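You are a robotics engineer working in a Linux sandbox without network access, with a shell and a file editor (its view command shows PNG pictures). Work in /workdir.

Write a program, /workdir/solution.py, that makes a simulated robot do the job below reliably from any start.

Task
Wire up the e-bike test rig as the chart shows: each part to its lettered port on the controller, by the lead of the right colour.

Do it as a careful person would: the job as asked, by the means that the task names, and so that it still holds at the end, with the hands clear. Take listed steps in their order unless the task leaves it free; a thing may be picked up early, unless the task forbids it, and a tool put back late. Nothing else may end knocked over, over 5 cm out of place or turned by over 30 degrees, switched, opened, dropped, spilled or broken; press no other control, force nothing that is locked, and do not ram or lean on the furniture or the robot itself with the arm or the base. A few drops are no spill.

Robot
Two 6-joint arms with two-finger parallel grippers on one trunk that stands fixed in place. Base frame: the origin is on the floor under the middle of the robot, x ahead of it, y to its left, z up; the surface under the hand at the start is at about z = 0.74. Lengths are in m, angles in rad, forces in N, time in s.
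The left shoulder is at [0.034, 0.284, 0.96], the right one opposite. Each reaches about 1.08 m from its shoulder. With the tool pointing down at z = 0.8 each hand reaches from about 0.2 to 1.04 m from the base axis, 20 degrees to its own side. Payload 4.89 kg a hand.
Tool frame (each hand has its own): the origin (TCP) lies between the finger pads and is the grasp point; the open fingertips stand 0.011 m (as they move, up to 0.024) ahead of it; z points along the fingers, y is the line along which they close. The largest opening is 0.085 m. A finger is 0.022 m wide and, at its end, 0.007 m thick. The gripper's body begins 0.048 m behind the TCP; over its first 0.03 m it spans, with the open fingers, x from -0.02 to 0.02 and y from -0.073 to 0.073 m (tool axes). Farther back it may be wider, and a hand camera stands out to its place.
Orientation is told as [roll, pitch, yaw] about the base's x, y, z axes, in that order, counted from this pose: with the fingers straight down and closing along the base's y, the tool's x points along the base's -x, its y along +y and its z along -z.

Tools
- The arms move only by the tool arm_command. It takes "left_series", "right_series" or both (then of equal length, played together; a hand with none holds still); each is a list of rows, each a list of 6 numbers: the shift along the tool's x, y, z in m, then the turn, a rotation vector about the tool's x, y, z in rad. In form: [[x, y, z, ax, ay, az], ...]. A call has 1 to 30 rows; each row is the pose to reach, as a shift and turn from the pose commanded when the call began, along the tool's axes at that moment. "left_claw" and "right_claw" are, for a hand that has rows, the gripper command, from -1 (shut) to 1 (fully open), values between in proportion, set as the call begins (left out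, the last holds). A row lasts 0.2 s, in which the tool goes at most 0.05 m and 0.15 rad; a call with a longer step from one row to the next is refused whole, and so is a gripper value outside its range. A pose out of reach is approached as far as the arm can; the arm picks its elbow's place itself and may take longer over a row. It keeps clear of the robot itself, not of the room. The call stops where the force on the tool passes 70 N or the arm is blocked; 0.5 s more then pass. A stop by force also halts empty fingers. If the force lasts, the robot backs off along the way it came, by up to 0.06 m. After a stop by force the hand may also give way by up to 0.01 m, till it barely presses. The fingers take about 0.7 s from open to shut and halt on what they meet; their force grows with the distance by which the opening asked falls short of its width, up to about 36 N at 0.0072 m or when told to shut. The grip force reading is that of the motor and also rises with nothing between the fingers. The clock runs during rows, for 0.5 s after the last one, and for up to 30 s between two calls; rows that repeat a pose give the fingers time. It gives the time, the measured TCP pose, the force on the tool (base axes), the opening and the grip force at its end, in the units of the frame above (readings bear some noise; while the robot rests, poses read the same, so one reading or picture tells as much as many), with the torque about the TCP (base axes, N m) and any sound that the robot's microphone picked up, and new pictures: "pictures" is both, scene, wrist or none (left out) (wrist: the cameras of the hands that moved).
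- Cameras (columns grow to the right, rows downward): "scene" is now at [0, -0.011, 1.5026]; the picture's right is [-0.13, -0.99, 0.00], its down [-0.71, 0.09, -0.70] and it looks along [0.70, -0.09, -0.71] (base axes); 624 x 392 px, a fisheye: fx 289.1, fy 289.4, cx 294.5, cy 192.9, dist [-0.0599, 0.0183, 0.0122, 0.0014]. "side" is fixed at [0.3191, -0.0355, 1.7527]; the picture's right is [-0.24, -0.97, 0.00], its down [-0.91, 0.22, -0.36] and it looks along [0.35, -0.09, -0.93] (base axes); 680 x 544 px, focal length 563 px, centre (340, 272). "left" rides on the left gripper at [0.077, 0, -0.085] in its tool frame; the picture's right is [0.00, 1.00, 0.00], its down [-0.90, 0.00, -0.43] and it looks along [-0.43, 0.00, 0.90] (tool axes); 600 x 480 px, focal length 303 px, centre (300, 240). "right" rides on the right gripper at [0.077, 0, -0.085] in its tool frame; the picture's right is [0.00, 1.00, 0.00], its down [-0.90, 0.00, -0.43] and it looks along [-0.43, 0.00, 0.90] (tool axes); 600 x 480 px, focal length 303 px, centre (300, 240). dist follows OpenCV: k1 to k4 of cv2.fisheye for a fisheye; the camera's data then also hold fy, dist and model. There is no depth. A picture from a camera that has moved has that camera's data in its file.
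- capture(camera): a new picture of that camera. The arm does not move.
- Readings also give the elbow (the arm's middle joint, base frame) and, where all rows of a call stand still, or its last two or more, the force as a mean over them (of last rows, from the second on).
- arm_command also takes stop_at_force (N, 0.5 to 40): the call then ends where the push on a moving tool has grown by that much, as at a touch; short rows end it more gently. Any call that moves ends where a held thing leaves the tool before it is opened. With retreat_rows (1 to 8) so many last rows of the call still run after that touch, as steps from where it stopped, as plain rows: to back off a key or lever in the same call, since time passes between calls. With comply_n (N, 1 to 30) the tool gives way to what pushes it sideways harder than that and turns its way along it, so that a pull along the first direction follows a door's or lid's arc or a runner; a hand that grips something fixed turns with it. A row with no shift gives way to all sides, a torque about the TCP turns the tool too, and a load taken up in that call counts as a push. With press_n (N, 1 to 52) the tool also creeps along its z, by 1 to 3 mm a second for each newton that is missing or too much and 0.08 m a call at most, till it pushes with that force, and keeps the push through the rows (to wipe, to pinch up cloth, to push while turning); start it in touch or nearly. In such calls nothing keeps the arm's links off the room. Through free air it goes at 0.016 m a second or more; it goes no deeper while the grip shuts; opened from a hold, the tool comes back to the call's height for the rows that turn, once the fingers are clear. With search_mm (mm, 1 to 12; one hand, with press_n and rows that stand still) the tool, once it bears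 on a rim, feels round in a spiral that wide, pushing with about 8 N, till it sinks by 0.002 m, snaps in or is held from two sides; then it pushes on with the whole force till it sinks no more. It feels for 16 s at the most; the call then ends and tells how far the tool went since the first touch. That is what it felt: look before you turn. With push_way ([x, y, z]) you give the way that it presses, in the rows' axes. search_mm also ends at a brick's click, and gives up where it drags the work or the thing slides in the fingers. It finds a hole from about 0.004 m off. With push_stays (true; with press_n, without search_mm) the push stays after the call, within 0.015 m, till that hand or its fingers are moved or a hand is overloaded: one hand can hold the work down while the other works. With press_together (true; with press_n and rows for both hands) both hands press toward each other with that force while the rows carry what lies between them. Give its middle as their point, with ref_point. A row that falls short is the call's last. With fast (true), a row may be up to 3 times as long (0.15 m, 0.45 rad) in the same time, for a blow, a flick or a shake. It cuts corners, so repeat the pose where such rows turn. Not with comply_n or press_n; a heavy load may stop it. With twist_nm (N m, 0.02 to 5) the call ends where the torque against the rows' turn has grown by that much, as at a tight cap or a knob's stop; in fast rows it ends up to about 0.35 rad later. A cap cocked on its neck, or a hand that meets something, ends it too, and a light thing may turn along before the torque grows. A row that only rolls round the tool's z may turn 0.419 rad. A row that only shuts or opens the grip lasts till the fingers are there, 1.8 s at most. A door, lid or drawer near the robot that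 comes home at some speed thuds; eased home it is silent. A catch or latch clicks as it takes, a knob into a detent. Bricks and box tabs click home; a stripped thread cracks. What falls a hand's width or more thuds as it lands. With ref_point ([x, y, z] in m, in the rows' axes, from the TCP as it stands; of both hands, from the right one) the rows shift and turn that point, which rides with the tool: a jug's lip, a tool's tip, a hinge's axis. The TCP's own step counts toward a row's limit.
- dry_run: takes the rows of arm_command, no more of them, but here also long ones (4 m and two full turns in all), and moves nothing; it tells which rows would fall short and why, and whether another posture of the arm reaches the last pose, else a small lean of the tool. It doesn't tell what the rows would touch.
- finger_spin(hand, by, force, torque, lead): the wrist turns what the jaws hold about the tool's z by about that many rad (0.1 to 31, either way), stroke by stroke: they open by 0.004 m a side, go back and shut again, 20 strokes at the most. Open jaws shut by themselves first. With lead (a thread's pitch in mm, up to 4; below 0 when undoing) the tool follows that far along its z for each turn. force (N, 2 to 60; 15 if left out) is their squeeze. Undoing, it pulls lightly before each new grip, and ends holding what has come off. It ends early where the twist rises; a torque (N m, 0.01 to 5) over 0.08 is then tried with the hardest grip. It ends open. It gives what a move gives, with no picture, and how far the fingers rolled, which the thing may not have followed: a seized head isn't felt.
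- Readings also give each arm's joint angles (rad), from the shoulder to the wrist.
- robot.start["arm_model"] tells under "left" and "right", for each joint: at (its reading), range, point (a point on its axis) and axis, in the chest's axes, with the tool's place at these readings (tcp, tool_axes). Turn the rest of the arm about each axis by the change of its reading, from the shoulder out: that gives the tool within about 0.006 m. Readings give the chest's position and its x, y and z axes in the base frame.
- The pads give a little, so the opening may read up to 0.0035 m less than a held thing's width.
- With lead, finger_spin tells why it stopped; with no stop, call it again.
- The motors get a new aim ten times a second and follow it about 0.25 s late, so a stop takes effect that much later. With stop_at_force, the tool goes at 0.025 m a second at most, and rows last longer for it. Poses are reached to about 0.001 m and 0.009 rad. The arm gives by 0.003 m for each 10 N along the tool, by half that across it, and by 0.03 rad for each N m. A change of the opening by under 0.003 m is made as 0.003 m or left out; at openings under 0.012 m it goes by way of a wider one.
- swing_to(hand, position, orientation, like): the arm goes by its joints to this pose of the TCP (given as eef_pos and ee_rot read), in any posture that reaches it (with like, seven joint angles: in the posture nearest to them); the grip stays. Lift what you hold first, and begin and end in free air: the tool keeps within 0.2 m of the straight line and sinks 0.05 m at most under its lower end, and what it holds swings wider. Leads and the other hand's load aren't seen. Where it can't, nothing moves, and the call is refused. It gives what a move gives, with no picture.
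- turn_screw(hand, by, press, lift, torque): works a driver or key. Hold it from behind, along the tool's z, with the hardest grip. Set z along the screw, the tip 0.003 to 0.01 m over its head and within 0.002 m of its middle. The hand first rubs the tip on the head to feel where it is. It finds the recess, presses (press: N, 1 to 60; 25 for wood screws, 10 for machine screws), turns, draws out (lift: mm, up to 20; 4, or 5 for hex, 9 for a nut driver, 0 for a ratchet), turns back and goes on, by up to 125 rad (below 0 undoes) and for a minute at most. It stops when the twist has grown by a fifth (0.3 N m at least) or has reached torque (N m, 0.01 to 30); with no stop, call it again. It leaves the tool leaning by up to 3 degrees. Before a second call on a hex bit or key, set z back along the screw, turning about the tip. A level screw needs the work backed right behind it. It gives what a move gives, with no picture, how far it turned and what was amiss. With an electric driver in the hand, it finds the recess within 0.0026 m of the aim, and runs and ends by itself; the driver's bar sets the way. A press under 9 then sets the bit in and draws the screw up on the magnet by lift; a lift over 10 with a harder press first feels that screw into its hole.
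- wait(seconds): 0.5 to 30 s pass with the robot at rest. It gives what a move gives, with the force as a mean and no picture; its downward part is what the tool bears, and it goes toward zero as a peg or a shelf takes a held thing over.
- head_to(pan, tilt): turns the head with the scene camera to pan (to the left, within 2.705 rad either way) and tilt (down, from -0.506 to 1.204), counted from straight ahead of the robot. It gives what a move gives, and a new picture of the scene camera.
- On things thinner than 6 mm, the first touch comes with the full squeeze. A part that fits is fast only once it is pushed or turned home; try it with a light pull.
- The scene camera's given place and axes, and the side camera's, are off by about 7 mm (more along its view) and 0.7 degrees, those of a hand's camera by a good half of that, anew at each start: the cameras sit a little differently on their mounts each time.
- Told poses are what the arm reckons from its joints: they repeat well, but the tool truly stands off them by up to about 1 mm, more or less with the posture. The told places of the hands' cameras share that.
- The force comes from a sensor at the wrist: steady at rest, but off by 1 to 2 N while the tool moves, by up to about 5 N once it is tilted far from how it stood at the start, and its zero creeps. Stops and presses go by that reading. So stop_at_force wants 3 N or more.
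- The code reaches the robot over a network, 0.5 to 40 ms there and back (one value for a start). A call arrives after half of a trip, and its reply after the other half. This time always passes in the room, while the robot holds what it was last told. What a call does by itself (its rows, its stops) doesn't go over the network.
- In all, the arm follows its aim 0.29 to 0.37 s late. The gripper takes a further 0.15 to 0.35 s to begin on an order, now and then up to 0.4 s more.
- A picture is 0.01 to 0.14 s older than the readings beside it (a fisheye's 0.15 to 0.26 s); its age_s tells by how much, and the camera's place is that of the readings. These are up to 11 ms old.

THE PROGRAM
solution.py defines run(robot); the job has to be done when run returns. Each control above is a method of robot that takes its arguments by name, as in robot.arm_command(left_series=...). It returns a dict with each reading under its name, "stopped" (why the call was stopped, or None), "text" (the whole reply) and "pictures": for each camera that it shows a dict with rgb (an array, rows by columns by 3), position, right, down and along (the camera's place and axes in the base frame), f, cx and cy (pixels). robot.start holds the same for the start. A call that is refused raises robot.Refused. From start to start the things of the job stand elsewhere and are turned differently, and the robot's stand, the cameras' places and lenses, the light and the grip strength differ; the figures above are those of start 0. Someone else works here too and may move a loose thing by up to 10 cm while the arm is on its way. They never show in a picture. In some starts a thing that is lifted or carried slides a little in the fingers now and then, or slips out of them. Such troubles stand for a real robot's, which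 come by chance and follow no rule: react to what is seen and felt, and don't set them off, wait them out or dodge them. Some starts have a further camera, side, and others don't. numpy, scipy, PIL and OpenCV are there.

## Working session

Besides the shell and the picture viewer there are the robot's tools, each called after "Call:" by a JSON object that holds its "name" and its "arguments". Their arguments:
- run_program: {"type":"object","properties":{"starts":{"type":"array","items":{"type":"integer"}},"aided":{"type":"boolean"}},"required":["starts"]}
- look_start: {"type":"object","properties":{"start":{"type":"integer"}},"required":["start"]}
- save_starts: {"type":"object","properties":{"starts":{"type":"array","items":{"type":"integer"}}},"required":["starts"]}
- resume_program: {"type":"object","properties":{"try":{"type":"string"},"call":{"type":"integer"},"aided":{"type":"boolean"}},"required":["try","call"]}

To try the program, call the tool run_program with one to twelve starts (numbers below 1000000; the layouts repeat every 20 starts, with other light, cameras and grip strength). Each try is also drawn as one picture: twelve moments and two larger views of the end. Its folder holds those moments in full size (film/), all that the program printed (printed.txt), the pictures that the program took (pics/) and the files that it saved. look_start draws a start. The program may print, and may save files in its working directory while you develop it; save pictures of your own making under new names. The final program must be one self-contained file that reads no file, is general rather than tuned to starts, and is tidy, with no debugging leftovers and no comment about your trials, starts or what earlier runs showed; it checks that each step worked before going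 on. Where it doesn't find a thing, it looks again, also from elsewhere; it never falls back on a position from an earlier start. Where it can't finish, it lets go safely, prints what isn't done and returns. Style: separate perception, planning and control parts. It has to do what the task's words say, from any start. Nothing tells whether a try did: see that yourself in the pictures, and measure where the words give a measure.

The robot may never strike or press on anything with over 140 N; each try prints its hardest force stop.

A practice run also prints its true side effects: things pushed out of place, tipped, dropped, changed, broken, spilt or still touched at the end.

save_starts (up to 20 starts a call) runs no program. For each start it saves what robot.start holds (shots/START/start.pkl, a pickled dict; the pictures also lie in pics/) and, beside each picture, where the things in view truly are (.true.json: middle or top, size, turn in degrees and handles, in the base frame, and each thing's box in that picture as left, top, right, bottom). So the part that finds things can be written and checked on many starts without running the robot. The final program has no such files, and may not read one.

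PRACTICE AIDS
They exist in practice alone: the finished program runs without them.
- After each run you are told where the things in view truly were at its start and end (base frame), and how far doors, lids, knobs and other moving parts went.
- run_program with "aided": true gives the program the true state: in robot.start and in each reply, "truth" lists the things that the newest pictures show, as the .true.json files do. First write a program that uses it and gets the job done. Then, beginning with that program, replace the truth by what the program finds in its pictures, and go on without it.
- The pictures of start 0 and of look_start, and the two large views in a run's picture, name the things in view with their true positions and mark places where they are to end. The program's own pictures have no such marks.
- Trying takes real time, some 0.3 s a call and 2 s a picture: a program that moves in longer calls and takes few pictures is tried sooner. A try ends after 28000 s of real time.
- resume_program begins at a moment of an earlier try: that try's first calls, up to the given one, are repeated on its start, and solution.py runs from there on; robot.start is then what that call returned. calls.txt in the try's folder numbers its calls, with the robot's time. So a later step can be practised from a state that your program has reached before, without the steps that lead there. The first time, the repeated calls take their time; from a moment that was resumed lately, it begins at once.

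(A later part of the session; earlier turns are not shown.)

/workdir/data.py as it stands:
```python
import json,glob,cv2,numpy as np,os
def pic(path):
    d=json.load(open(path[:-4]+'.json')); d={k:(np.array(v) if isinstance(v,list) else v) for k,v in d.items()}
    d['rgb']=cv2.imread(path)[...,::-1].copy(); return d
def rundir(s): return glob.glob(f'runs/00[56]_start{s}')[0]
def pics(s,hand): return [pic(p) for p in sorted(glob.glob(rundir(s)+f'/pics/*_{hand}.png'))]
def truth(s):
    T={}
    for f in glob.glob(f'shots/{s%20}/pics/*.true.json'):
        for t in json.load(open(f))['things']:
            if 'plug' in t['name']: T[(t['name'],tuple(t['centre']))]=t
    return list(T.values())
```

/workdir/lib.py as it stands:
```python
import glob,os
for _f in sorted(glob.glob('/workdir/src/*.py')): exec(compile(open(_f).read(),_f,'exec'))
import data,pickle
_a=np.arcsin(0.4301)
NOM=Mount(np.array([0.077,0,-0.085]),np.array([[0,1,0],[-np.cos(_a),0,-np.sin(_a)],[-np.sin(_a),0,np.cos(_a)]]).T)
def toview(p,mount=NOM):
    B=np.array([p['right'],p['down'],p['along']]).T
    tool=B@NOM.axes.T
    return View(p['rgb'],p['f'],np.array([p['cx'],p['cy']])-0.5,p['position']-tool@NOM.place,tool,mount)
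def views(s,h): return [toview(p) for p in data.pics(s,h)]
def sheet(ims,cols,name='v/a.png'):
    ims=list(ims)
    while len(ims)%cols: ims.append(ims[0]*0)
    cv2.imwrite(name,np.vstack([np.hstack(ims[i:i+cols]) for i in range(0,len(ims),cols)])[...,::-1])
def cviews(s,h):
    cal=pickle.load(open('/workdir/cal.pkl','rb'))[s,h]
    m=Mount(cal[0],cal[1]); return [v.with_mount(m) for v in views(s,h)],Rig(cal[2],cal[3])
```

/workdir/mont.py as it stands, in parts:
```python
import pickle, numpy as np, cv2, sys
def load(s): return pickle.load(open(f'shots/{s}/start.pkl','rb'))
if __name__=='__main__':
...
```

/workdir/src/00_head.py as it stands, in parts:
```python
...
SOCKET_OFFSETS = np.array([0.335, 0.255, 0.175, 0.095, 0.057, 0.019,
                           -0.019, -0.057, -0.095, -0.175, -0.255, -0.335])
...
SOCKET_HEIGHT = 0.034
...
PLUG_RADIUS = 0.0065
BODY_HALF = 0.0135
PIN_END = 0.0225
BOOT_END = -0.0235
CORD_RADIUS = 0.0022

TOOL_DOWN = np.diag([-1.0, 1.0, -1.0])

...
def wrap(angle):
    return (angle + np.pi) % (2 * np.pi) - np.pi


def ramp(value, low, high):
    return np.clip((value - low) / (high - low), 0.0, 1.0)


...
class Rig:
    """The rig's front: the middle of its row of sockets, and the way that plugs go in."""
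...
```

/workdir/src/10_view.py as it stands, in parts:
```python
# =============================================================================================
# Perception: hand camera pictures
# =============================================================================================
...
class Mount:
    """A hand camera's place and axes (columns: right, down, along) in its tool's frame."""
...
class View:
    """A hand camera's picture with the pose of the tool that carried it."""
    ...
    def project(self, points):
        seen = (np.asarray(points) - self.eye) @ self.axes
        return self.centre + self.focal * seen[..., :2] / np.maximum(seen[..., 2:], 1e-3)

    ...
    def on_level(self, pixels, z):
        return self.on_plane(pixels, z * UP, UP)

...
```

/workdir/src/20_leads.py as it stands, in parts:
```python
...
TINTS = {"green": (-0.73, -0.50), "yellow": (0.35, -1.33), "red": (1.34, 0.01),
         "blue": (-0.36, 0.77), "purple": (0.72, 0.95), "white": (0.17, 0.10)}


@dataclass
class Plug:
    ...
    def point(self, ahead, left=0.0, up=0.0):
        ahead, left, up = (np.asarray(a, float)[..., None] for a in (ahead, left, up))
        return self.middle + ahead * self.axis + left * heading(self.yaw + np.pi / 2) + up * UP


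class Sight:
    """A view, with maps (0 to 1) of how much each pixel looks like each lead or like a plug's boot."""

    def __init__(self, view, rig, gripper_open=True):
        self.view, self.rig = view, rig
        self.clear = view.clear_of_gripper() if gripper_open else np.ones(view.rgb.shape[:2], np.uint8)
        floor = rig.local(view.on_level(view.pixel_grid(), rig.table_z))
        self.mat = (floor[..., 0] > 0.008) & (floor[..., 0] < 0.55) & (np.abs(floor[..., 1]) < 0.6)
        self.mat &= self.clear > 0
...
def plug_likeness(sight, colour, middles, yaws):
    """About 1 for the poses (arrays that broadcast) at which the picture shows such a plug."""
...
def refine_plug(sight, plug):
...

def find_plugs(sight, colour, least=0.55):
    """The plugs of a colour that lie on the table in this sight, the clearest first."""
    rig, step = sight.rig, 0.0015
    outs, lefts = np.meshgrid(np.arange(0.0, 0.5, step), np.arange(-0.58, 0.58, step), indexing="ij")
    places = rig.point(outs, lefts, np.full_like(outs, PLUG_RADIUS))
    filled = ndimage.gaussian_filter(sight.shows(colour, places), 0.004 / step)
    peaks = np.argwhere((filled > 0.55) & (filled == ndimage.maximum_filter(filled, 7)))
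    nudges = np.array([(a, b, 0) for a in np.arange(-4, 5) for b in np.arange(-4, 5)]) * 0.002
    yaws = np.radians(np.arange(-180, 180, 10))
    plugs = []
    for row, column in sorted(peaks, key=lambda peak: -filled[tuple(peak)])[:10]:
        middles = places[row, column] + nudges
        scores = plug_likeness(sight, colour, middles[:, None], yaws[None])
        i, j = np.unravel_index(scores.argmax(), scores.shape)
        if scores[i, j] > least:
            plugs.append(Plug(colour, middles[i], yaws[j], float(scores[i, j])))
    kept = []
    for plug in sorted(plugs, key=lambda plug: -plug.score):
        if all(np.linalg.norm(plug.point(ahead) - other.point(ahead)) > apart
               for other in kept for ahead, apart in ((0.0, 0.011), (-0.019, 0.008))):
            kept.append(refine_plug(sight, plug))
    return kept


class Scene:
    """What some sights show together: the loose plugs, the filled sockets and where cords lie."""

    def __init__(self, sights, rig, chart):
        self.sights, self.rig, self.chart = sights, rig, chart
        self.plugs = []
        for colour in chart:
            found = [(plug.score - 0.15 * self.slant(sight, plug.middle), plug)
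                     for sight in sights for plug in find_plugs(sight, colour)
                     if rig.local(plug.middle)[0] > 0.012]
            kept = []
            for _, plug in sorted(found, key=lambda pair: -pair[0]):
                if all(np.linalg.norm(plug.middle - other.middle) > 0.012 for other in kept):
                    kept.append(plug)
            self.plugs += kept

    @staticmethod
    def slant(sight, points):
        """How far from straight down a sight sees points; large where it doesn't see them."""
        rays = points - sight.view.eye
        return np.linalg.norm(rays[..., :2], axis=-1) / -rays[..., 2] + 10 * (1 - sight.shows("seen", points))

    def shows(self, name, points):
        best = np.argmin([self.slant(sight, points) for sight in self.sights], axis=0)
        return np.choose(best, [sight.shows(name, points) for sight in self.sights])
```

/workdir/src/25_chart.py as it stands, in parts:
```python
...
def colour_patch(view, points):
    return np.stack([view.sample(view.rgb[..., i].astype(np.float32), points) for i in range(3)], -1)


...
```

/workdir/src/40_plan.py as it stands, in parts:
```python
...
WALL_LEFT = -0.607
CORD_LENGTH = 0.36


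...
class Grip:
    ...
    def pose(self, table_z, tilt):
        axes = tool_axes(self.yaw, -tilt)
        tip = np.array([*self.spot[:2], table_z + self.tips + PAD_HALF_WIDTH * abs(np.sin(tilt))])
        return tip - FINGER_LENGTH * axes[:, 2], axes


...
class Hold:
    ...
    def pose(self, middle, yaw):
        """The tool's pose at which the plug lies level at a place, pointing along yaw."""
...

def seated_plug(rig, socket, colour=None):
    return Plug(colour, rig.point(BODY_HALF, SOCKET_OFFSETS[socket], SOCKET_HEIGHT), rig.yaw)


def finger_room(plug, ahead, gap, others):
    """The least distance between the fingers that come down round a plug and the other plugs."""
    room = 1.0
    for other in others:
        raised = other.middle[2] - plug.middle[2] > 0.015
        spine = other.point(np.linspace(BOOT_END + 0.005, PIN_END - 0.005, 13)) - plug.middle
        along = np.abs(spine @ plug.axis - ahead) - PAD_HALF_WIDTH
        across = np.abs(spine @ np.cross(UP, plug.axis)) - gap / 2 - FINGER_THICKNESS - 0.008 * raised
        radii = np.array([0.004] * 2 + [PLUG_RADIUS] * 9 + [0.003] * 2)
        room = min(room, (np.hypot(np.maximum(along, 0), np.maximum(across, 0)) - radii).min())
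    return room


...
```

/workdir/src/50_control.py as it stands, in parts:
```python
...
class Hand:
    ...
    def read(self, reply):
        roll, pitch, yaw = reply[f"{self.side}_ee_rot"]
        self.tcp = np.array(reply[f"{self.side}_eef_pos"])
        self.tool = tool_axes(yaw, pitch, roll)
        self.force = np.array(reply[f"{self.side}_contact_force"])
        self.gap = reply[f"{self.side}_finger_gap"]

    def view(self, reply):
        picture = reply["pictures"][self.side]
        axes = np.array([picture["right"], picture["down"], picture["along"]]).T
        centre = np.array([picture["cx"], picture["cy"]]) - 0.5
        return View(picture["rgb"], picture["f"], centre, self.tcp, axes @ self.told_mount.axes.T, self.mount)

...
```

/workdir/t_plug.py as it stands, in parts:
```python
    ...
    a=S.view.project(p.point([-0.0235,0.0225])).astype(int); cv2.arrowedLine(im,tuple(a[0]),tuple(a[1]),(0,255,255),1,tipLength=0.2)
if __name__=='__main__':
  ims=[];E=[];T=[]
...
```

Call:
{"name": "run_program", "arguments": {"starts": [40,41], "aided": true}}

```text
start 40: the program ran to its end; ended at 595 s after 264 calls; force stops 0; side effects: none; picture: runs/009_start40/film.png
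truly, at the start (base frame, m): green lead middle [0.677, 0.218, 0.743]; green plug middle [0.774, 0.287, 0.746], turned -69.0 degrees; green plug middle [0.796, 0.231, 0.746], turned -69.0 degrees; yellow lead middle [0.607, 0.009, 0.745]; yellow plug middle [0.72, 0.023, 0.747], turned -96.0 degrees; yellow plug middle [0.724, -0.008, 0.746], turned -90.0 degrees; red lead middle [0.615, 0.112, 0.743]; red plug middle [0.728, 0.15, 0.746], turned -86.0 degrees; red plug middle [0.732, 0.09, 0.746], turned -86.0 degrees; blue lead middle [0.559, -0.247, 0.745]; blue plug middle [0.675, -0.213, 0.746], turned -89.0 degrees; blue plug middle [0.673, -0.28, 0.749], turned -89.0 degrees; white lead middle [0.634, -0.308, 0.743]; white plug middle [0.751, -0.308, 0.746], turned -105.0 degrees; white plug middle [0.739, -0.367, 0.746], turned -105.0 degrees; purple lead middle [0.676, -0.002, 0.743]
truly, at the end (base frame, m): green lead middle [0.721, 0.123, 0.76]; green plug middle [0.812, 0.265, 0.774], turned -89.0 degrees; green plug middle [0.811, -0.012, 0.775], turned -92.0 degrees; yellow lead middle [0.721, 0.051, 0.76]; yellow plug middle [0.811, 0.184, 0.774], turned -87.0 degrees; yellow plug middle [0.739, 0.041, 0.752], turned -68.0 degrees; red lead middle [0.707, 0.015, 0.755]; red plug middle [0.812, 0.105, 0.774], turned -90.0 degrees; red plug middle [0.812, -0.089, 0.774], turned -90.0 degrees; blue lead middle [0.74, -0.114, 0.777]; blue plug middle [0.812, -0.051, 0.774], turned 90.0 degrees; blue plug middle [0.811, -0.244, 0.774], turned 87.0 degrees; white lead middle [0.73, -0.18, 0.784]; white plug middle [0.691, -0.023, 0.753], turned -42.0 degrees; white plug middle [0.81, -0.324, 0.774], turned -93.0 degrees; purple lead middle [0.706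, -0.068, 0.768]
Not done: fails.

start 41: the program ran to its end; ended at 392 s after 189 calls; force stops 0; side effects: none; picture: runs/009_start41/film.png
truly, at the start (base frame, m): green lead middle [0.531, 0.216, 0.744]; green plug middle [0.628, 0.29, 0.746], turned -67.0 degrees; green plug middle [0.647, 0.231, 0.746], turned -70.0 degrees; yellow lead middle [0.635, 0.04, 0.743]; yellow plug middle [0.752, 0.061, 0.746], turned -95.0 degrees; yellow plug middle [0.747, 0.001, 0.746], turned -95.0 degrees; red lead middle [0.628, 0.17, 0.743]; red plug middle [0.746, 0.161, 0.746], turned -109.0 degrees; red plug middle [0.729, 0.104, 0.746], turned -109.0 degrees; blue lead middle [0.539, -0.257, 0.744]; blue plug middle [0.615, -0.165, 0.746], turned -55.0 degrees; blue plug middle [0.651, -0.215, 0.747], turned -55.0 degrees; white lead middle [0.603, -0.282, 0.743]; white plug middle [0.713, -0.325, 0.746], turned -125.0 degrees; white plug middle [0.679, -0.374, 0.746], turned -126.0 degrees; purple lead middle [0.617, -0.122, 0.743]
truly, at the end (base frame, m): green lead middle [0.672, 0.176, 0.759]; green plug middle [0.762, 0.315, 0.774], turned -90.0 degrees; green plug middle [0.762, 0.037, 0.774], turned -90.0 degrees; yellow lead middle [0.7, 0.089, 0.788]; yellow plug middle [0.761, 0.234, 0.774], turned -87.0 degrees; yellow plug middle [0.758, -0.056, 0.747], turned -147.0 degrees; red lead middle [0.656, 0.059, 0.755]; red plug middle [0.761, 0.155, 0.774], turned -90.0 degrees; red plug middle [0.762, -0.039, 0.774], turned -90.0 degrees; blue lead middle [0.659, -0.1, 0.757]; blue plug middle [0.762, -0.001, 0.774], turned -89.0 degrees; blue plug middle [0.762, -0.195, 0.774], turned -90.0 degrees; white lead middle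 [0.681, -0.171, 0.758]; white plug middle [0.762, -0.115, 0.774], turned 80.0 degrees; white plug middle [0.76, -0.274, 0.774], turned -93.0 degrees; purple lead middle [0.672, -0.211, 0.761]
Not done: no plug within reach.
```

```bash
cd /workdir; grep -v '  view' runs/*_start40/log.txt | cut -c1-260 | head -70
```

```text
[8 t19 r21]    ! [] stopped in row 6 (left hand): the force on the tool changed by as much as was asked; the commanded pose now lies on the row's line, as far along as the tool got
[8 t19 r21] table left True 0.7398 [0.2 0.2 1. ] stopped in row 6 (left hand): the force on the tool changed by as much as was asked; the commanded pose now lies on the row's line, as far along as the tool got
[9 t22 r23] cal left [-3.6124  5.5861 -1.668 ] ([ 0.824  -0.07    0.7738] -0.0022) 15
[12 t29 r29]    ! [] stopped in row 7 (right hand): the force on the tool changed by as much as was asked; the commanded pose now lies on the row's line, as far along as the tool got
[12 t29 r29] table right True 0.7397 [ 0.3 -0.4  1.1] stopped in row 7 (right hand): the force on the tool changed by as much as was asked; the commanded pose now lies on the row's line, as far along as the tool got
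[13 t31 r31] cal right [-4.7641 -3.5629  0.7148] ([ 0.8241 -0.0696  0.7737] 0.0011) 21
[15 t35 r36] chart {'green': (0, 4), 'yellow': (1, 3), 'red': (2, 6), 'blue': (5, 9), 'white': (8, 10), 'purple': (7, 11)} [1.3842 0.7971716 0.41543627 0.0000 0.0000]
[16 t38 r41] scene <green 0.7969 0.2309 20d s0.97> <green 0.7763 0.2874 22d s0.94> <yellow 0.7238 -0.0085 -0d s0.95> <yellow 0.7196 0.0221 -10d s0.85> <red 0.7324 0.0888 4d s0.88> <red 0.7282 0.1494 4d s0.88> <blue 0.6733 -0.2805 0d s0.98> <blue 0.6747 -0.2140
[16 t38 r41] job (<blue 0.6733 -0.2805 0d s0.98> grip(gap 0.026 tips 0.0018 cost 0.01) right 0.0000 9 2.3184)
[18 t44 r47] close <blue 0.6744 -0.2801 0d s0.98> grip(gap 0.026 tips 0.0018 cost 0.00)
[21 t51 r53] down 0.0015 [ 0.0005 -0.0001 -0.0003] [-0.3 -0.6  0.4] 0.0256 None
[22 t52 r55] gap 0.0127
[23 t56 r61] carried ([-0.0044  0.      0.0196] [-1.     -0.0023  0.005 ]) 0.0127 [-0.2 -0.4  0.2] None
[26 t61 r69] push 0 False [ 0.0161 -0.0001  0.0334] [-16.4  -3.3   1.6] 0.0127 None
[30 t76 r91]    ! [] stopped in row 3 (right hand): it sank and bears again, or is held from two sides; the commanded pose is now the measured one
[30 t76 r91] push 6 False [0.0166 0.0005 0.0346] [-1.9 -0.8  0.7] 0.0127 stopped in row 3 (right hand): it sank and bears again, or is held from two sides; the commanded pose is now the measured one
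[34 t90 r112]    ! [] stopped in row 3 (right hand): it sank and bears again, or is held from two sides; the commanded pose is now the measured one
[34 t90 r112] push 10 False [ 0.0164 -0.0001  0.0341] [-1.6 -0.7  1.2] 0.0127 stopped in row 3 (right hand): it sank and bears again, or is held from two sides; the commanded pose is now the measured one
[39 t97 r123] result not home
[40 t99 r128] scene <green 0.7966 0.2309 20d s0.98> <green 0.7729 0.2861 21d s0.94> <yellow 0.7233 -0.0085 0d s0.95> <yellow 0.7196 0.0217 -11d s0.87> <red 0.7320 0.0890 5d s0.90> <red 0.7280 0.1494 3d s0.86> <blue 0.7240 -0.2456 10d s0.97> <blue 0.7146 -0.166
[40 t99 r128] job (<white 0.7514 -0.3077 -18d s0.95> grip(gap 0.026 tips 0.0018 cost 0.00) right 0.0000 8 1.8421)
[42 t105 r133] close <white 0.7508 -0.3070 -18d s0.97> grip(gap 0.026 tips 0.0018 cost 0.00)
[45 t111 r138] down 0.0017 [ 0.0004 -0.0003 -0.0001] [-0.1 -0.2  0.1] 0.0256 None
[46 t113 r139] gap 0.0127
[47 t116 r146] carried ([-0.0045  0.      0.0199] [-1.     0.006 -0.004]) 0.0127 [-0.1 -0.5  0.5] None
[50 t122 r155] push 0 True [0.0128 0.0002 0.0336] [-9.6 -2.1  1.8] 0.0127 None
[54 t126 r159] result seated
[55 t129 r164] scene <green 0.7972 0.2311 22d s0.98> <green 0.7762 0.2875 22d s0.94> <yellow 0.7232 -0.0083 -4d s0.91> <yellow 0.7195 0.0220 -16d s0.88> <red 0.7320 0.0887 5d s0.92> <red 0.7284 0.1492 3d s0.87> <blue 0.7068 -0.1481 32d s0.98> <blue 0.7308 -0.2
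[55 t129 r164] job (<white 0.7433 -0.3686 -41d s0.98> grip(gap 0.026 tips 0.0018 cost 0.00) right 0.0000 10 0.5237)
[57 t135 r170] close <white 0.7431 -0.3677 -41d s0.97> grip(gap 0.026 tips 0.0018 cost 0.00)
[60 t141 r174] down 0.0013 [ 0.0001  0.0005 -0.0005] [-0.4 -0.2 -0.1] 0.0256 None
[61 t142 r175] gap 0.0127
[62 t146 r183] carried ([-0.0053  0.      0.0193] [-1.     0.002 -0.   ]) 0.0127 [0.  0.2 0.4] None
[65 t151 r193] push 0 True [ 0.0123 -0.0001  0.0341] [-11.9  -1.7   2.3] 0.0127 None
[69 t156 r198] result seated
[70 t158 r203] scene <green 0.7972 0.2308 21d s0.98> <green 0.7762 0.2872 22d s0.93> <yellow 0.7235 -0.0086 0d s0.92> <yellow 0.7195 0.0218 -11d s0.88> <red 0.7321 0.0887 4d s0.90> <red 0.7282 0.1490 3d s0.87> <blue 0.7068 -0.1478 32d s0.98> <blue 0.7307 -0.21
[70 t158 r203] job (<blue 0.7307 -0.2188 -16d s0.93> grip(gap 0.026 tips 0.0018 cost 0.00) right 0.0000 9 2.1694)
[72 t164 r209] close <blue 0.7308 -0.2189 -16d s0.96> grip(gap 0.026 tips 0.0018 cost 0.00)
[75 t171 r213] down 0.0023 [-0.0001 -0.      0.0005] [0.1 0.  0.2] 0.0260 None
[76 t172 r214] gap 0.0127
[77 t175 r221] carried ([-0.0052  0.      0.0202] [-1.      0.0008 -0.005 ]) 0.0127 [-0.2 -0.5 -0.3] None
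[80 t181 r232] push 0 True [ 0.0122 -0.0002  0.0335] [-16.6  -0.2   3.5] 0.0127 None
[84 t185 r237] result seated
[85 t188 r242] scene <green 0.7974 0.2312 19d s0.97> <green 0.7764 0.2873 21d s0.95> <yellow 0.7235 -0.0085 -2d s0.92> <yellow 0.7195 0.0218 -3d s0.90> <red 0.7321 0.0887 4d s0.90> <red 0.7282 0.1492 3d s0.86> <blue 0.7180 -0.1501 78d s0.96> <white 0.7829 -0.1
[85 t188 r242] job (<purple 0.7928 -0.0296 -29d s0.98> grip(gap 0.026 tips 0.0047 cost 0.22) right 0.1500 7 2.1730)
[87 t196 r250] close <purple 0.7928 -0.0287 -30d s0.99> grip(gap 0.026 tips 0.0018 cost 0.00)
[90 t204 r255] down 0.0013 [ 0.0003  0.0003 -0.0005] [-0.2  0.4  0.3] 0.0265 None
[91 t205 r257] gap 0.0127
[92 t209 r265] carried ([-0.0055  0.      0.0216] [-0.9895 -0.0043  0.1445]) 0.0127 [ 0.5 -0.4  0. ] None
[95 t214 r275] push 0 True [0.0116 0.0002 0.0342] [-16.7  -2.5   3.6] 0.0127 None
[99 t219 r281] result seated
[100 t222 r286] scene <green 0.7976 0.2310 20d s0.98> <green 0.7763 0.2871 21d s0.95> <yellow 0.7189 0.0275 -15d s0.91> <yellow 0.7244 -0.0109 9d s0.85> <red 0.7324 0.0884 4d s0.91> <red 0.7283 0.1492 2d s0.88> <blue 0.7182 -0.1509 79d s0.96> <white 0.7860 -0.
[100 t222 r286] job (<blue 0.7182 -0.1509 79d s0.96> grip(gap 0.026 tips 0.0018 cost 0.40) right 0.0000 5 2.0303)
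[102 t228 r293] close <blue 0.7188 -0.1470 77d s0.89> grip(gap 0.026 tips 0.0018 cost 0.13)
[105 t236 r298] down 0.0015 [-0.0002 -0.0007 -0.0003] [0.1 0.2 0.5] 0.0265 None
[106 t237 r299] gap 0.0127
[107 t242 r308] carried ([-0.0057  0.      0.0195] [-1.     -0.0004 -0.003 ]) 0.0127 [-0.2 -0.3  0. ] None
[110 t247 r318] push 0 True [ 0.0111 -0.      0.0344] [-14.9  -4.1   2.9] 0.0127 None
[114 t252 r322] result seated
[115 t254 r327] scene <green 0.7973 0.2309 20d s0.97> <green 0.7761 0.2873 21d s0.94> <yellow 0.7184 0.0269 -9d s0.92> <yellow 0.7242 -0.0113 4d s0.85> <red 0.7322 0.0887 5d s0.88> <red 0.7283 0.1491 3d s0.87> <blue 0.7858 -0.0318 -173d s0.66> <purple 0.7658 -
[115 t254 r327] job (<purple 0.7658 -0.0884 -10d s0.92> grip(gap 0.026 tips 0.0047 cost 1.50) right 0.0000 11 1.4116)
[117 t262 r333] close <purple 0.7663 -0.0882 -10d s0.92> grip(gap 0.019 tips 0.0047 cost 1.31)
[120 t268 r338] down 0.0044 [-0.0002  0.0005 -0.0003] [ 0.2  0.  -0.1] 0.0183 None
[121 t270 r340] gap 0.0127
[122 t275 r356] carried ([-0.0013  0.      0.0224] [-1.      0.0007 -0.    ]) 0.0127 [-0.3  0.8  0. ] None
[125 t280 r369] push 0 True [0.012  0.     0.0339] [-15.8   0.9   3.3] 0.0127 None
[129 t285 r373] result seated
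[130 t287 r378] scene <green 0.7973 0.2312 22d s0.97> <green 0.7761 0.2872 21d s0.96> <yellow 0.6986 -0.0165 76d s0.92> <yellow 0.7423 -0.0672 83d s0.90> <red 0.7323 0.0887 4d s0.90> <red 0.7283 0.1491 3d s0.87> <blue 0.7862 -0.0318 -170d s0.64> <white 0.7803 
[130 t287 r378] job (<yellow 0.6986 -0.0165 76d s0.92> grip(gap 0.026 tips 0.0047 cost 0.36) left 0.0000 1 2.3907)
[132 t294 r383] close <yellow 0.6983 -0.0190 76d s0.94> grip(gap 0.026 tips 0.0018 cost 0.01)
```

```bash
cd /workdir; cat > lg.sh <<'EOF'
grep -v -e '  view' -e '\] scene' -e '\] table' -e 'carried' $1/log.txt | sed -e 's/stopped in row/stop/; s/the force on the tool changed by as much as was asked.*/FORCE/; s/it sank and bears again.*/SANK/; s/; the commanded pose.*//' | grep -v '! \[\] stop.*SANK' | cut -c1-${2:-170}
EOF
sh lg.sh runs/009_start40 | tail -n +58 | grep -v -e '\] gap 0.012[678]'; tail -1 runs/009_start41/log.txt; sh lg.sh runs/009_start41 | grep -e push -e cal -e '!' -e result | grep -v seated
```

```text
[150 t333 r429] down 0.0017 [-0.      0.0002 -0.0001] [ 0.  -0.3  0.4] 0.0260 None
[155 t344 r446] push 0 True [ 0.0114 -0.      0.0342] [-17.   -3.6   3.1] 0.0127 None
[159 t349 r450] result seated
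[160 t351 r454] job (<red 0.7303 0.1461 54d s0.91> grip(gap 0.026 tips 0.0047 cost 0.39) left 0.0000 2 0.2922)
[162 t357 r459] close <red 0.7304 0.1467 52d s0.99> grip(gap 0.026 tips 0.0018 cost 0.00)
[165 t364 r462] down 0.0023 [0.0005 0.     0.0005] [0.5 0.  1.3] 0.0265 None
[170 t374 r478] push 0 True [0.0123 0.0004 0.0339] [-14.8   3.7   1.6] 0.0127 None
[174 t378 r481] result seated
[175 t381 r486] job (<green 0.7762 0.2873 21d s0.95> grip(gap 0.026 tips 0.0018 cost 0.00) left 0.0000 0 3.3383)
[177 t387 r491] close <green 0.7746 0.2870 21d s0.98> grip(gap 0.026 tips 0.0018 cost 0.00)
[180 t394 r495] down 0.0021 [0.0005 0.0007 0.0003] [ 0.5 -0.3  1.4] 0.0265 None
[185 t404 r508] push 0 True [0.0129 0.0005 0.0335] [-16.5  -0.2   2.3] 0.0127 None
[189 t408 r512] result seated
[190 t411 r517] job (<green 0.7982 0.2300 23d s0.96> grip(gap 0.026 tips 0.0018 cost 0.25) left 0.1500 4 3.6096)
[192 t416 r521] close <green 0.7981 0.2311 23d s0.97> grip(gap 0.019 tips 0.0018 cost 0.30)
[195 t423 r526] down 0.0013 [-0.0002  0.0002 -0.0005] [ 0.2 -1.   1.1] 0.0196 None
[200 t435 r549] push 0 True [0.0107 0.0002 0.034 ] [-16.1   2.    3.7] 0.0127 None
[204 t439 r553] result seated
[205 t442 r558] job (<yellow 0.7594 -0.2021 -48d s0.77> grip(gap 0.026 tips 0.0047 cost 11.85) right 0.0000 3 11.8406)
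[207 t448 r564] close <yellow 0.7638 -0.2065 -37d s0.81> grip(gap 0.026 tips 0.0047 cost 1.00)
[210 t455 r572] down 0.0045 [ 0.0003  0.0002 -0.0002] [ 0.1 -0.1  0. ] 0.0265 None
[212 t459 r589]    ! [heard: pop] stop 12 (right hand): the held thing left the tool
[216 t464 r593] result lost
[217 t466 r597] job (<yellow 0.7576 -0.1959 -51d s0.73> grip(gap 0.026 tips 0.0047 cost 8.50) right 0.0000 3 8.7241)
[219 t472 r602] close <yellow 0.7590 -0.1979 -47d s0.73> grip(gap 0.026 tips 0.0047 cost 0.86)
[222 t480 r611] down 0.0044 [-0.0003 -0.0003 -0.0003] [ 0.2 -0.2  0.1] 0.0265 None
[224 t486 r634]    ! [heard: pop] None
[227 t491 r649] push 0 False [0.0144 0.0002 0.0369] [-17.7  -5.4   8.2] 0.0127 None
[231 t503 r686] push 6 False [0.0148 0.0001 0.0382] [-2.7  0.1  0.1] 0.0127 stop 3 (right hand): SANK
[235 t514 r709] push 10 False [ 0.0144 -0.0003  0.0362] [-1.6  0.3  0.8] 0.0127 stop 3 (right hand): SANK
[240 t522 r733] result not home
[241 t525 r743] job (<yellow 0.7457 0.0421 31d s0.78> grip(gap 0.026 tips 0.0047 cost 0.91) left 0.0000 3 0.8537)
[243 t533 r749] close <yellow 0.7477 0.0436 23d s0.78> grip(gap 0.026 tips 0.0018 cost 0.00)
[246 t540 r753] down 0.0016 [-0.0008 -0.0002 -0.0002] [ 0.9 -0.2  0.8] 0.0265 None
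[251 t550 r777] push 0 False [0.0145 0.0002 0.0334] [-18.4   2.5   4.8] 0.0127 None
[255 t572 r822] push 6 False [0.0135 0.0009 0.0393] [-5.1 -7.7  1.6] 0.0127 None
[259 t588 r854] push 10 False [0.0131 0.0004 0.0394] [-1.7 -1.6  2.1] 0.0127 stop 3 (left hand): SANK
[264 t595 r875] result not home
[189 t392 r529] scene <yellow 0.7584 -0.0590 -55d s0.65> <yellow 0.6970 0.0171 -105d s0.60> <white 0.7356 -0.2697 170d s0.58> <white 0.6819 -0.1715 -19d s0.64> <white 0.7346 -0.1335 -178d s0.60>
[8 t19 r22]    ! [] stop 8 (left hand): FORCE
[9 t22 r24] cal left [1.5738 0.4417 1.3035] ([ 0.774  -0.0203  0.7738] 0.0006) 19
[12 t29 r30]    ! [] stop 6 (right hand): FORCE
[13 t32 r32] cal right [ 0.9427  0.1286 -0.4887] ([ 0.7748 -0.0198  0.7743] 0.0006) 19
[26 t61 r68] push 0 True [ 0.012  -0.      0.0341] [-9.8  2.6  1.6] 0.0128 None
[41 t91 r107] push 0 True [ 0.0122 -0.      0.0341] [-12.1  -0.9   3.2] 0.0128 None
[56 t120 r145] push 0 True [0.0116 0.     0.0339] [-15.6   1.9   2.8] 0.0128 None
[71 t149 r180] push 0 True [ 0.012  -0.0002  0.0341] [-16.6  -1.4   3.1] 0.0128 None
[86 t180 r222] push 0 True [ 0.012  -0.      0.0341] [-19.2   6.    2.6] 0.0128 None
[101 t211 r269] push 0 True [ 0.0115 -0.0001  0.0339] [-9.8  0.5  0.5] 0.0128 None
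[116 t242 r318] push 0 True [0.0111 0.0001 0.0344] [-15.9   4.2   2.9] 0.0128 None
[131 t272 r355] push 0 True [0.012  0.0002 0.0336] [-13.2  -0.3   2.8] 0.0128 None
[146 t304 r394] push 0 True [0.0156 0.0001 0.0342] [-15.8  -2.7   4.9] 0.0128 None
[161 t337 r440] push 0 True [ 0.012  -0.0001  0.0343] [-15.   -2.5   1.9] 0.0128 None
[176 t368 r486] push 0 False [0.0198 0.0005 0.0345] [-16.9  -1.8   2.1] 0.0128 None
[180 t375 r499] push 6 False [0.0126 0.     0.0319] [ 2.6  1.3 -0.8] 0.0128 stop 3 (right hand): SANK
[184 t385 r518]    ! [heard: snap] stop 3 (right hand): SANK
[184 t385 r518] push 10 True [0.0105 0.0001 0.0324] [-1.6  0.7  0.2] 0.0128 stop 3 (right hand): SANK
```

```bash
cd /workdir; cat > surv.py <<'EOF'
# surv.py rundir [first last] : rectified surveys of a run
from lib import *
import sys
def load(d):
    R=pickle.load(open(d+'/rec.pkl','rb'))
    for r in R:
        r['path']=f"{d}/v{r['n']:03d}.png"
    return R
def rv(r): return View(cv2.imread(r['path'])[...,::-1].copy(),r['focal'],r['centre'],r['tcp'],r['tool'],Mount(*r['mount']))
def rect(vs,rig,step=0.0015,far=0.33):
    O,Lf=np.meshgrid(np.arange(-0.03,far,step),np.arange(0.45,-0.45,-step),indexing='ij')
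    P=rig.point(O,Lf,0*O+0.005); out=np.zeros(O.shape+(3,),np.float32)
    for v,m in zip(vs,(Lf>0,Lf<=0)): out[m]=colour_patch(v,P)[m]
    return out.astype(np.uint8).copy()
def surveys(R):
    return [(a,b) for a,b in zip(R,R[1:]) if a['call']==b['call'] and a['tool'][2,2]<-0.98 and a['rig']]
if __name__=='__main__':
    R=load(sys.argv[1]); S=surveys(R)[1:]
    if len(sys.argv)>2: S=S[int(sys.argv[2]):int(sys.argv[3])]
    ims=[]
    for a,b in S:
        im=rect([rv(a),rv(b)],Rig(*a['rig'])); cv2.putText(im,f"c{a['call']} v{a['n']}",(5,232),0,0.6,(255,255,0),2); ims.append(im)
    sheet(ims,3)
EOF
python surv.py runs/009_start40
```

```text
(no output)
```

View /workdir/v/a.png

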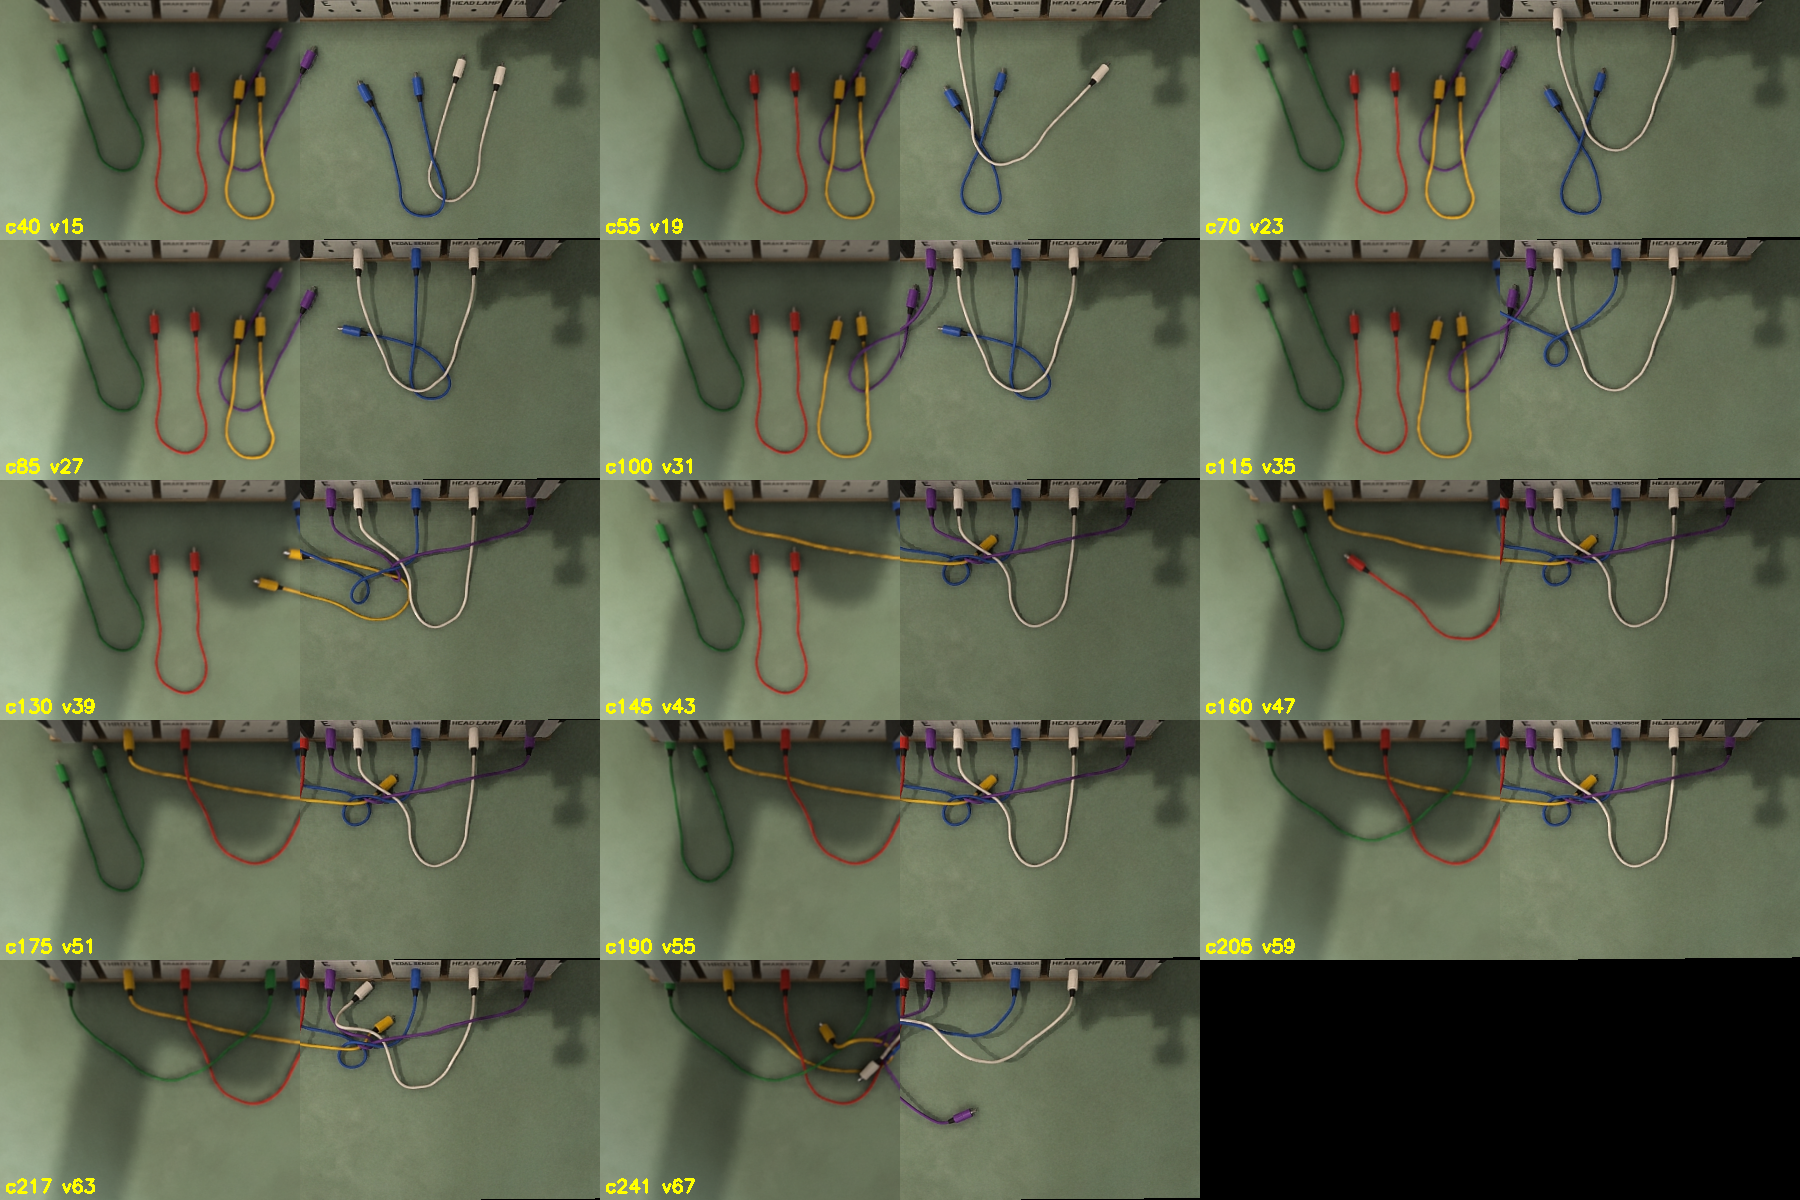

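```bash
cd /workdir; cat > t_tab.py <<'EOF'
from lib import *
ims=[]
for s in (0,1,7):
    st=pickle.load(open(f'shots/{s}/start.pkl','rb')); p=st['pictures']['scene']
    _,rig=cviews(s+20,'left')
    O,Lf=np.meshgrid(np.arange(-0.3,0.8,0.003),np.arange(1.0,-0.8,-0.003),indexing='ij')
    P=rig.point(O,Lf,0*O); B=np.array([p['right'],p['down'],p['along']])
    c=(P-p['position'])@B.T
    K=np.array([[p['f'],0,p['cx']],[0,p['fy'],p['cy']],[0,0,1]])
    uv,_=cv2.fisheye.projectPoints(c.reshape(-1,1,3),np.zeros(3),np.zeros(3),K,np.array(p['dist']))
    uv=uv.reshape(O.shape+(2,)).astype(np.float32)
    im=cv2.remap(p['rgb'],uv[...,0],uv[...,1],1)
    for o in (0,0.2,0.4,0.5,0.6): 
        y=int((o+0.3)/0.003); cv2.line(im,(0,y),(40,y),(255,255,0)); cv2.putText(im,str(o),(42,y),0,0.4,(255,255,0))
    ims.append(im)
sheet(ims,3)
EOF
python t_tab.py
```

```text
(no output)
```

View /workdir/v/a.png

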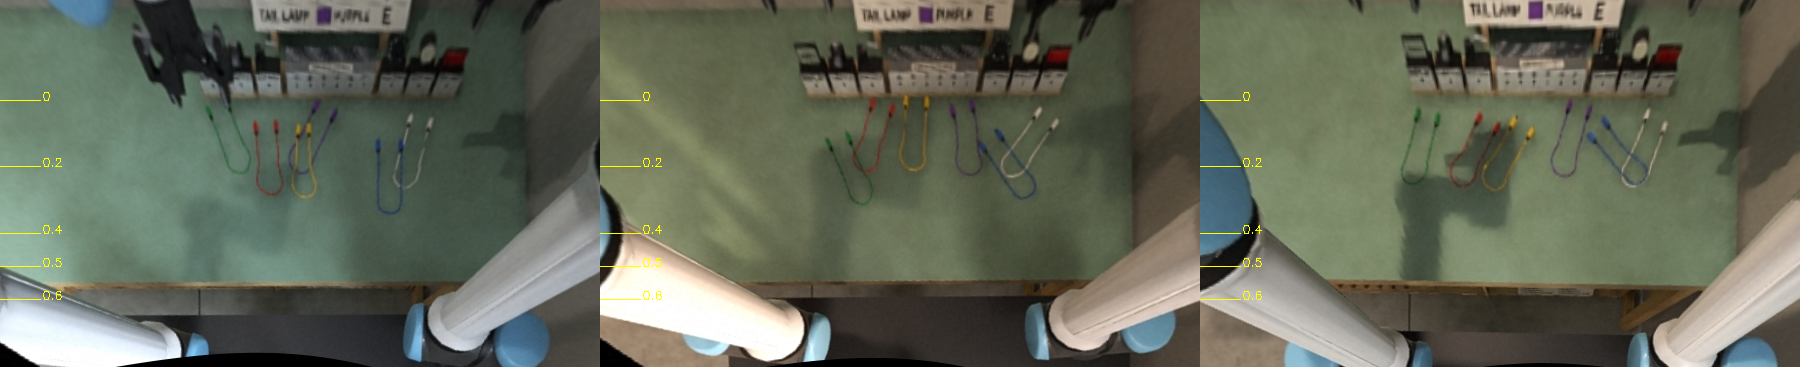

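```bash
cd /workdir; python - <<'EOF'
p='src/20_leads.py'; s=open(p).read()
a=s.index('def find_plugs')
s=s[:a]+'''class Scene:
    """The sights' maps seen from straight above, each cell from the sight that has it best."""

    STEP = 0.0012
    OUTS, LEFTS = np.arange(-0.01, 0.55, STEP), np.arange(-0.6, 0.65, STEP)

    def __init__(self, sights, rig):
        self.sights, self.rig = sights, rig
        outs, lefts = np.meshgrid(self.OUTS, self.LEFTS, indexing="ij")
        self.places = rig.point(outs, lefts, np.full_like(outs, 0.004))
        pixels = [sight.view.project(self.places).astype(np.float32) for sight in sights]

        def from_above(name):
            return [cv2.remap(sight.maps[name], at, None, cv2.INTER_LINEAR) for sight, at in zip(sights, pixels)]

        slants = [np.linalg.norm((self.places - sight.view.eye)[..., :2], axis=-1)
                  + 10 * (1 - ndimage.minimum_filter(seen, 9)) + 10 * (1 - seen)
                  for sight, seen in zip(sights, from_above("seen"))]
        self.source = np.argmin(slants, axis=0)
        self.maps = {name: np.choose(self.source, from_above(name)) for name in sights[0].maps}

    def sample(self, image, points):
        local = self.rig.local(points)
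        cells = (local[..., :2].reshape(-1, 2) - [self.OUTS[0], self.LEFTS[0]]) / self.STEP
        return ndimage.map_coordinates(image, cells.T, order=1).reshape(local.shape[:-1])

    def shows(self, name, points):
        return self.sample(self.maps[name], points)


def find_plugs(scene, colour, seated, least=0.5):
    """The plugs of a colour that lie on the table, the clearest first; seated ones are left out."""
    filled = cv2.GaussianBlur(scene.maps[colour], (0, 0), 0.004 / scene.STEP)
    peaks = np.argwhere((filled > 0.5) & (filled == ndimage.maximum_filter(filled, 9)))
    nudges = np.array([(0.002 * a, 0.002 * b, PLUG_RADIUS - 0.004) for a in range(-4, 5) for b in range(-4, 5)])
    yaws = np.radians(np.arange(-180, 180, 10))
    found = []
    for peak in sorted(map(tuple, peaks), key=lambda peak: -filled[peak])[:10]:
        sight, middles = scene.sights[scene.source[peak]], scene.places[peak] + nudges
        scores = plug_likeness(sight, colour, middles[:, None], yaws[None])
        i, j = np.unravel_index(scores.argmax(), scores.shape)
        shadows = [sight.view.on_level(sight.view.project(seated_plug(scene.rig, socket).point([-0.025, -0.012, 0])),
                                       middles[i, 2]) for socket in seated]
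        if (scores[i, j] > least and scene.rig.local(middles[i])[0] > 0.012
                and all(np.linalg.norm(shadow - middles[i], axis=1).min() > 0.009 for shadow in shadows)):
            found.append((Plug(colour, middles[i], yaws[j], float(scores[i, j])), sight))
    kept = []
    for plug, sight in sorted(found, key=lambda pair: -pair[0].score):
        if all(np.linalg.norm(plug.point(ahead) - other.point(ahead)) > apart
               for other in kept for ahead, apart in ((0.0, 0.011), (-0.019, 0.008))):
            kept.append(refine_plug(sight, plug))
    return kept


@dataclass
class Lead:
    """A lead that isn't wired yet.

    Its cord runs from the first of its loose plugs to the other end, as points and as the way
    (yaw, not wrapped) in which it goes on at each.
    """
    colour: str
    plugs: list
    cord: np.ndarray
    ways: np.ndarray
    under: set = field(default_factory=set)

    @property
    def body(self):
        """Points along all of the lead."""
        return np.concatenate([self.cord, *(plug.point(np.linspace(BOOT_END, PIN_END, 12)) for plug in self.plugs)])


def trace_cord(scene, plug, end):
    """Follows a plug's cord, under others too, for its whole length and to its other plug if that is known."""
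    own = cv2.GaussianBlur(scene.maps[plug.colour], (0, 0), 0.8)
    hidden = np.maximum.reduce([scene.maps["lead"], scene.maps["boot"], 1 - scene.maps["seen"]])
    fitness = np.maximum(own, 0.4 * hidden)
    bends = np.array([-0.36, -0.22, -0.11, -0.04, 0.0, 0.04, 0.11, 0.22, 0.36])
    places, ways, scores = plug.point([BOOT_END], 0, CORD_RADIUS - PLUG_RADIUS), np.array([plug.yaw + np.pi]), np.zeros(1)
    history, best = [(places, ways, None)], (-np.inf, 0, 0)
    for step in range(1, round(1.06 * CORD_LENGTH / TRACE_STEP)):
        parents = np.repeat(np.arange(len(ways)), len(bends))
        bend = np.tile(bends, len(ways))
        ways = ways[parents] + bend
        places = places[parents] + TRACE_STEP * np.stack([np.cos(ways), np.sin(ways), 0 * ways], -1)
        scores = scores[parents] + scene.sample(fitness, places) - 0.6 - 1.5 * bend ** 2
        order = np.argsort(-scores)
        states = np.round(np.column_stack([places[order, :2] / 0.002, ways[order] / 0.15])) @ [1e6, 1e3, 1]
        keep = order[np.sort(np.unique(states, return_index=True)[1])[:400]]
        places, ways, scores = places[keep], ways[keep], scores[keep]
        history.append((places, ways, parents[keep]))
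        totals = scores - 100 * abs(step * TRACE_STEP - CORD_LENGTH)
        if end is not None:
            totals = totals - 400 * np.linalg.norm((places - end.point(BOOT_END))[:, :2], axis=1)
            totals = totals - 3 * np.abs(wrap(ways - end.yaw))
        if step * TRACE_STEP > 0.8 * CORD_LENGTH:
            best = max(best, (totals.max(), step, totals.argmax()))
    _, last, index = best
    path = []
    for places, ways, parents in history[last::-1]:
        path.append((places[index], ways[index]))
        index = None if parents is None else parents[index]
    return tuple(np.array(column[::-1]) for column in zip(*path))


def covering_colours(scene, lead, plugs):
    """The colours of the other leads that show on top of a lead."""
    body = lead.body
    points = np.concatenate([body[:-1] + share * np.diff(body, axis=0) for share in (0, 0.25, 0.5, 0.75)])
    points = points[np.tile(np.linalg.norm(np.diff(body, axis=0), axis=1) < 0.006, 4)]
    own, colours = scene.shows(lead.colour, points), set()
    for colour in TINTS.keys() - {lead.colour}:
        foreign = scene.shows(colour, points)
        for plug in plugs:
            if plug.colour == colour:
                at_boot = np.linalg.norm((points - plug.point(-0.0185))[:, :2], axis=1) < 0.004
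                foreign = np.maximum(foreign, scene.shows("boot", points) * at_boot)
        if ramp(foreign - own, 0.1, 0.5).sum() > 1.5:
            colours.add(colour)
    return colours


def find_leads(scene, chart, seated):
    """The leads that are not wired yet and of which a loose plug shows, by colour."""
    leads = {}
    for colour, sockets in chart.items():
        fixed = [socket for socket in sockets if socket in seated]
        plugs = find_plugs(scene, colour, fixed)[:2 - len(fixed)] if len(fixed) < 2 else []
        if plugs:
            ends = plugs[1:] + [seated_plug(scene.rig, socket) for socket in fixed] + [None]
            leads[colour] = Lead(colour, plugs, *trace_cord(scene, plugs[0], ends[0]))
    for lead in leads.values():
        lead.under = covering_colours(scene, lead, [plug for other in leads.values() for plug in other.plugs])
    return leads


'''
s=s.replace('''class Sight:''','''def seated_plug(rig, socket, colour=None):
    return Plug(colour, rig.point(BODY_HALF, SOCKET_OFFSETS[socket], SOCKET_HEIGHT), rig.yaw)


class Sight:''')
s=s.replace('''"white": (0.17, 0.10)}
''','''"white": (0.17, 0.10)}
TRACE_STEP = 0.004
''')
open(p,'w').write(s)
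p='src/40_plan.py'; s=open(p).read()
a=s.index('def seated_plug'); b=s.index('def finger_room'); s=s[:a]+s[b:]
s=s.replace('CORD_LENGTH = 0.36\n','')
open(p,'w').write(s)
p='src/00_head.py'; s=open(p).read()
s=s.replace('CORD_RADIUS = 0.0022\n','CORD_RADIUS = 0.0022\nCORD_LENGTH = 0.36\n')
open(p,'w').write(s)
EOF
cat > t_trace.py <<'EOF'
from surv import *
import time,re
CHART={'green':(0,4),'yellow':(1,3),'red':(2,6),'blue':(5,9),'white':(8,10),'purple':(7,11)}
BGR={'green':(0,255,0),'yellow':(255,255,0),'red':(255,0,0),'blue':(0,160,255),'white':(255,255,255),'purple':(255,0,255)}
def paint(sc,leads,far=0.5,zoom=0.8):
    im=np.zeros(sc.source.shape+(3,),np.uint8)
    for i,s in enumerate(sc.sights):
        m=sc.source==i; im[m]=cv2.remap(s.view.rgb,s.view.project(sc.places).astype(np.float32),None,1)[m]
    im=np.ascontiguousarray(im[:int(far/sc.STEP),::-1]); W=im.shape[1]
    def px(P):
        l=sc.rig.local(P); return np.stack([W-1-(l[...,1]-sc.LEFTS[0])/sc.STEP,(l[...,0]-sc.OUTS[0])/sc.STEP],-1)
    for k,(c,l) in enumerate(leads.items()):
        for q in px(l.cord)[::2]: cv2.circle(im,tuple(q.round().astype(int)),1,(0,0,0),-1)
        for p in l.plugs:
            q=px(p.point([-0.0135,0.03])).round().astype(int); cv2.arrowedLine(im,tuple(q[0]),tuple(q[1]),(0,255,255),1)
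        cv2.putText(im,f"{c[0]} L{(len(l.cord)-1)*0.004:.3f} T{l.ways[-1]-l.ways[0]:.1f} {[round(p.score,2) for p in l.plugs]} u:{''.join(sorted(x[0] for x in l.under))}",(170+(k%3)*250,im.shape[0]-8-(k//3)*18),0,0.45,BGR[c],1)
    im=im[:,150:900]
    return cv2.resize(im,None,fx=zoom,fy=zoom,interpolation=cv2.INTER_AREA)
def seated_at(d,call):
    S=set(); sock=None
    for l in open(d+'/log.txt'):
        if int(l[1:].split()[0])>call: break
        m=re.search(r'job .*(left|right) \S+ (\d+) ',l)
        if m: sock=int(m[2])
        if 'result seated' in l: S.add(sock)
    return S
if __name__=='__main__':
    d=sys.argv[1]; R=load(d); S=surveys(R)[1:][int(sys.argv[2]):int(sys.argv[3])]
    ims=[]
    for a,b in S:
        rig=Rig(*a['rig']); t=time.time()
        sc=Scene([Sight(rv(a),rig),Sight(rv(b),rig)],rig); t1=time.time()
        leads=find_leads(sc,CHART,seated_at(d,a['call'])); print(f'{t1-t:.1f} {time.time()-t1:.1f}',end=' | ')
        ims.append(paint(sc,leads,0.4,1.0))
    sheet(ims,2)
EOF
python t_trace.py runs/009_start40 0 8
```

```text
0.6 1.5 | 0.6 1.6 | 0.6 1.3 | 0.5 1.3 | 0.5 1.3 | 0.5 1.0 | 0.5 0.7 | 0.6 0.8 | 
```

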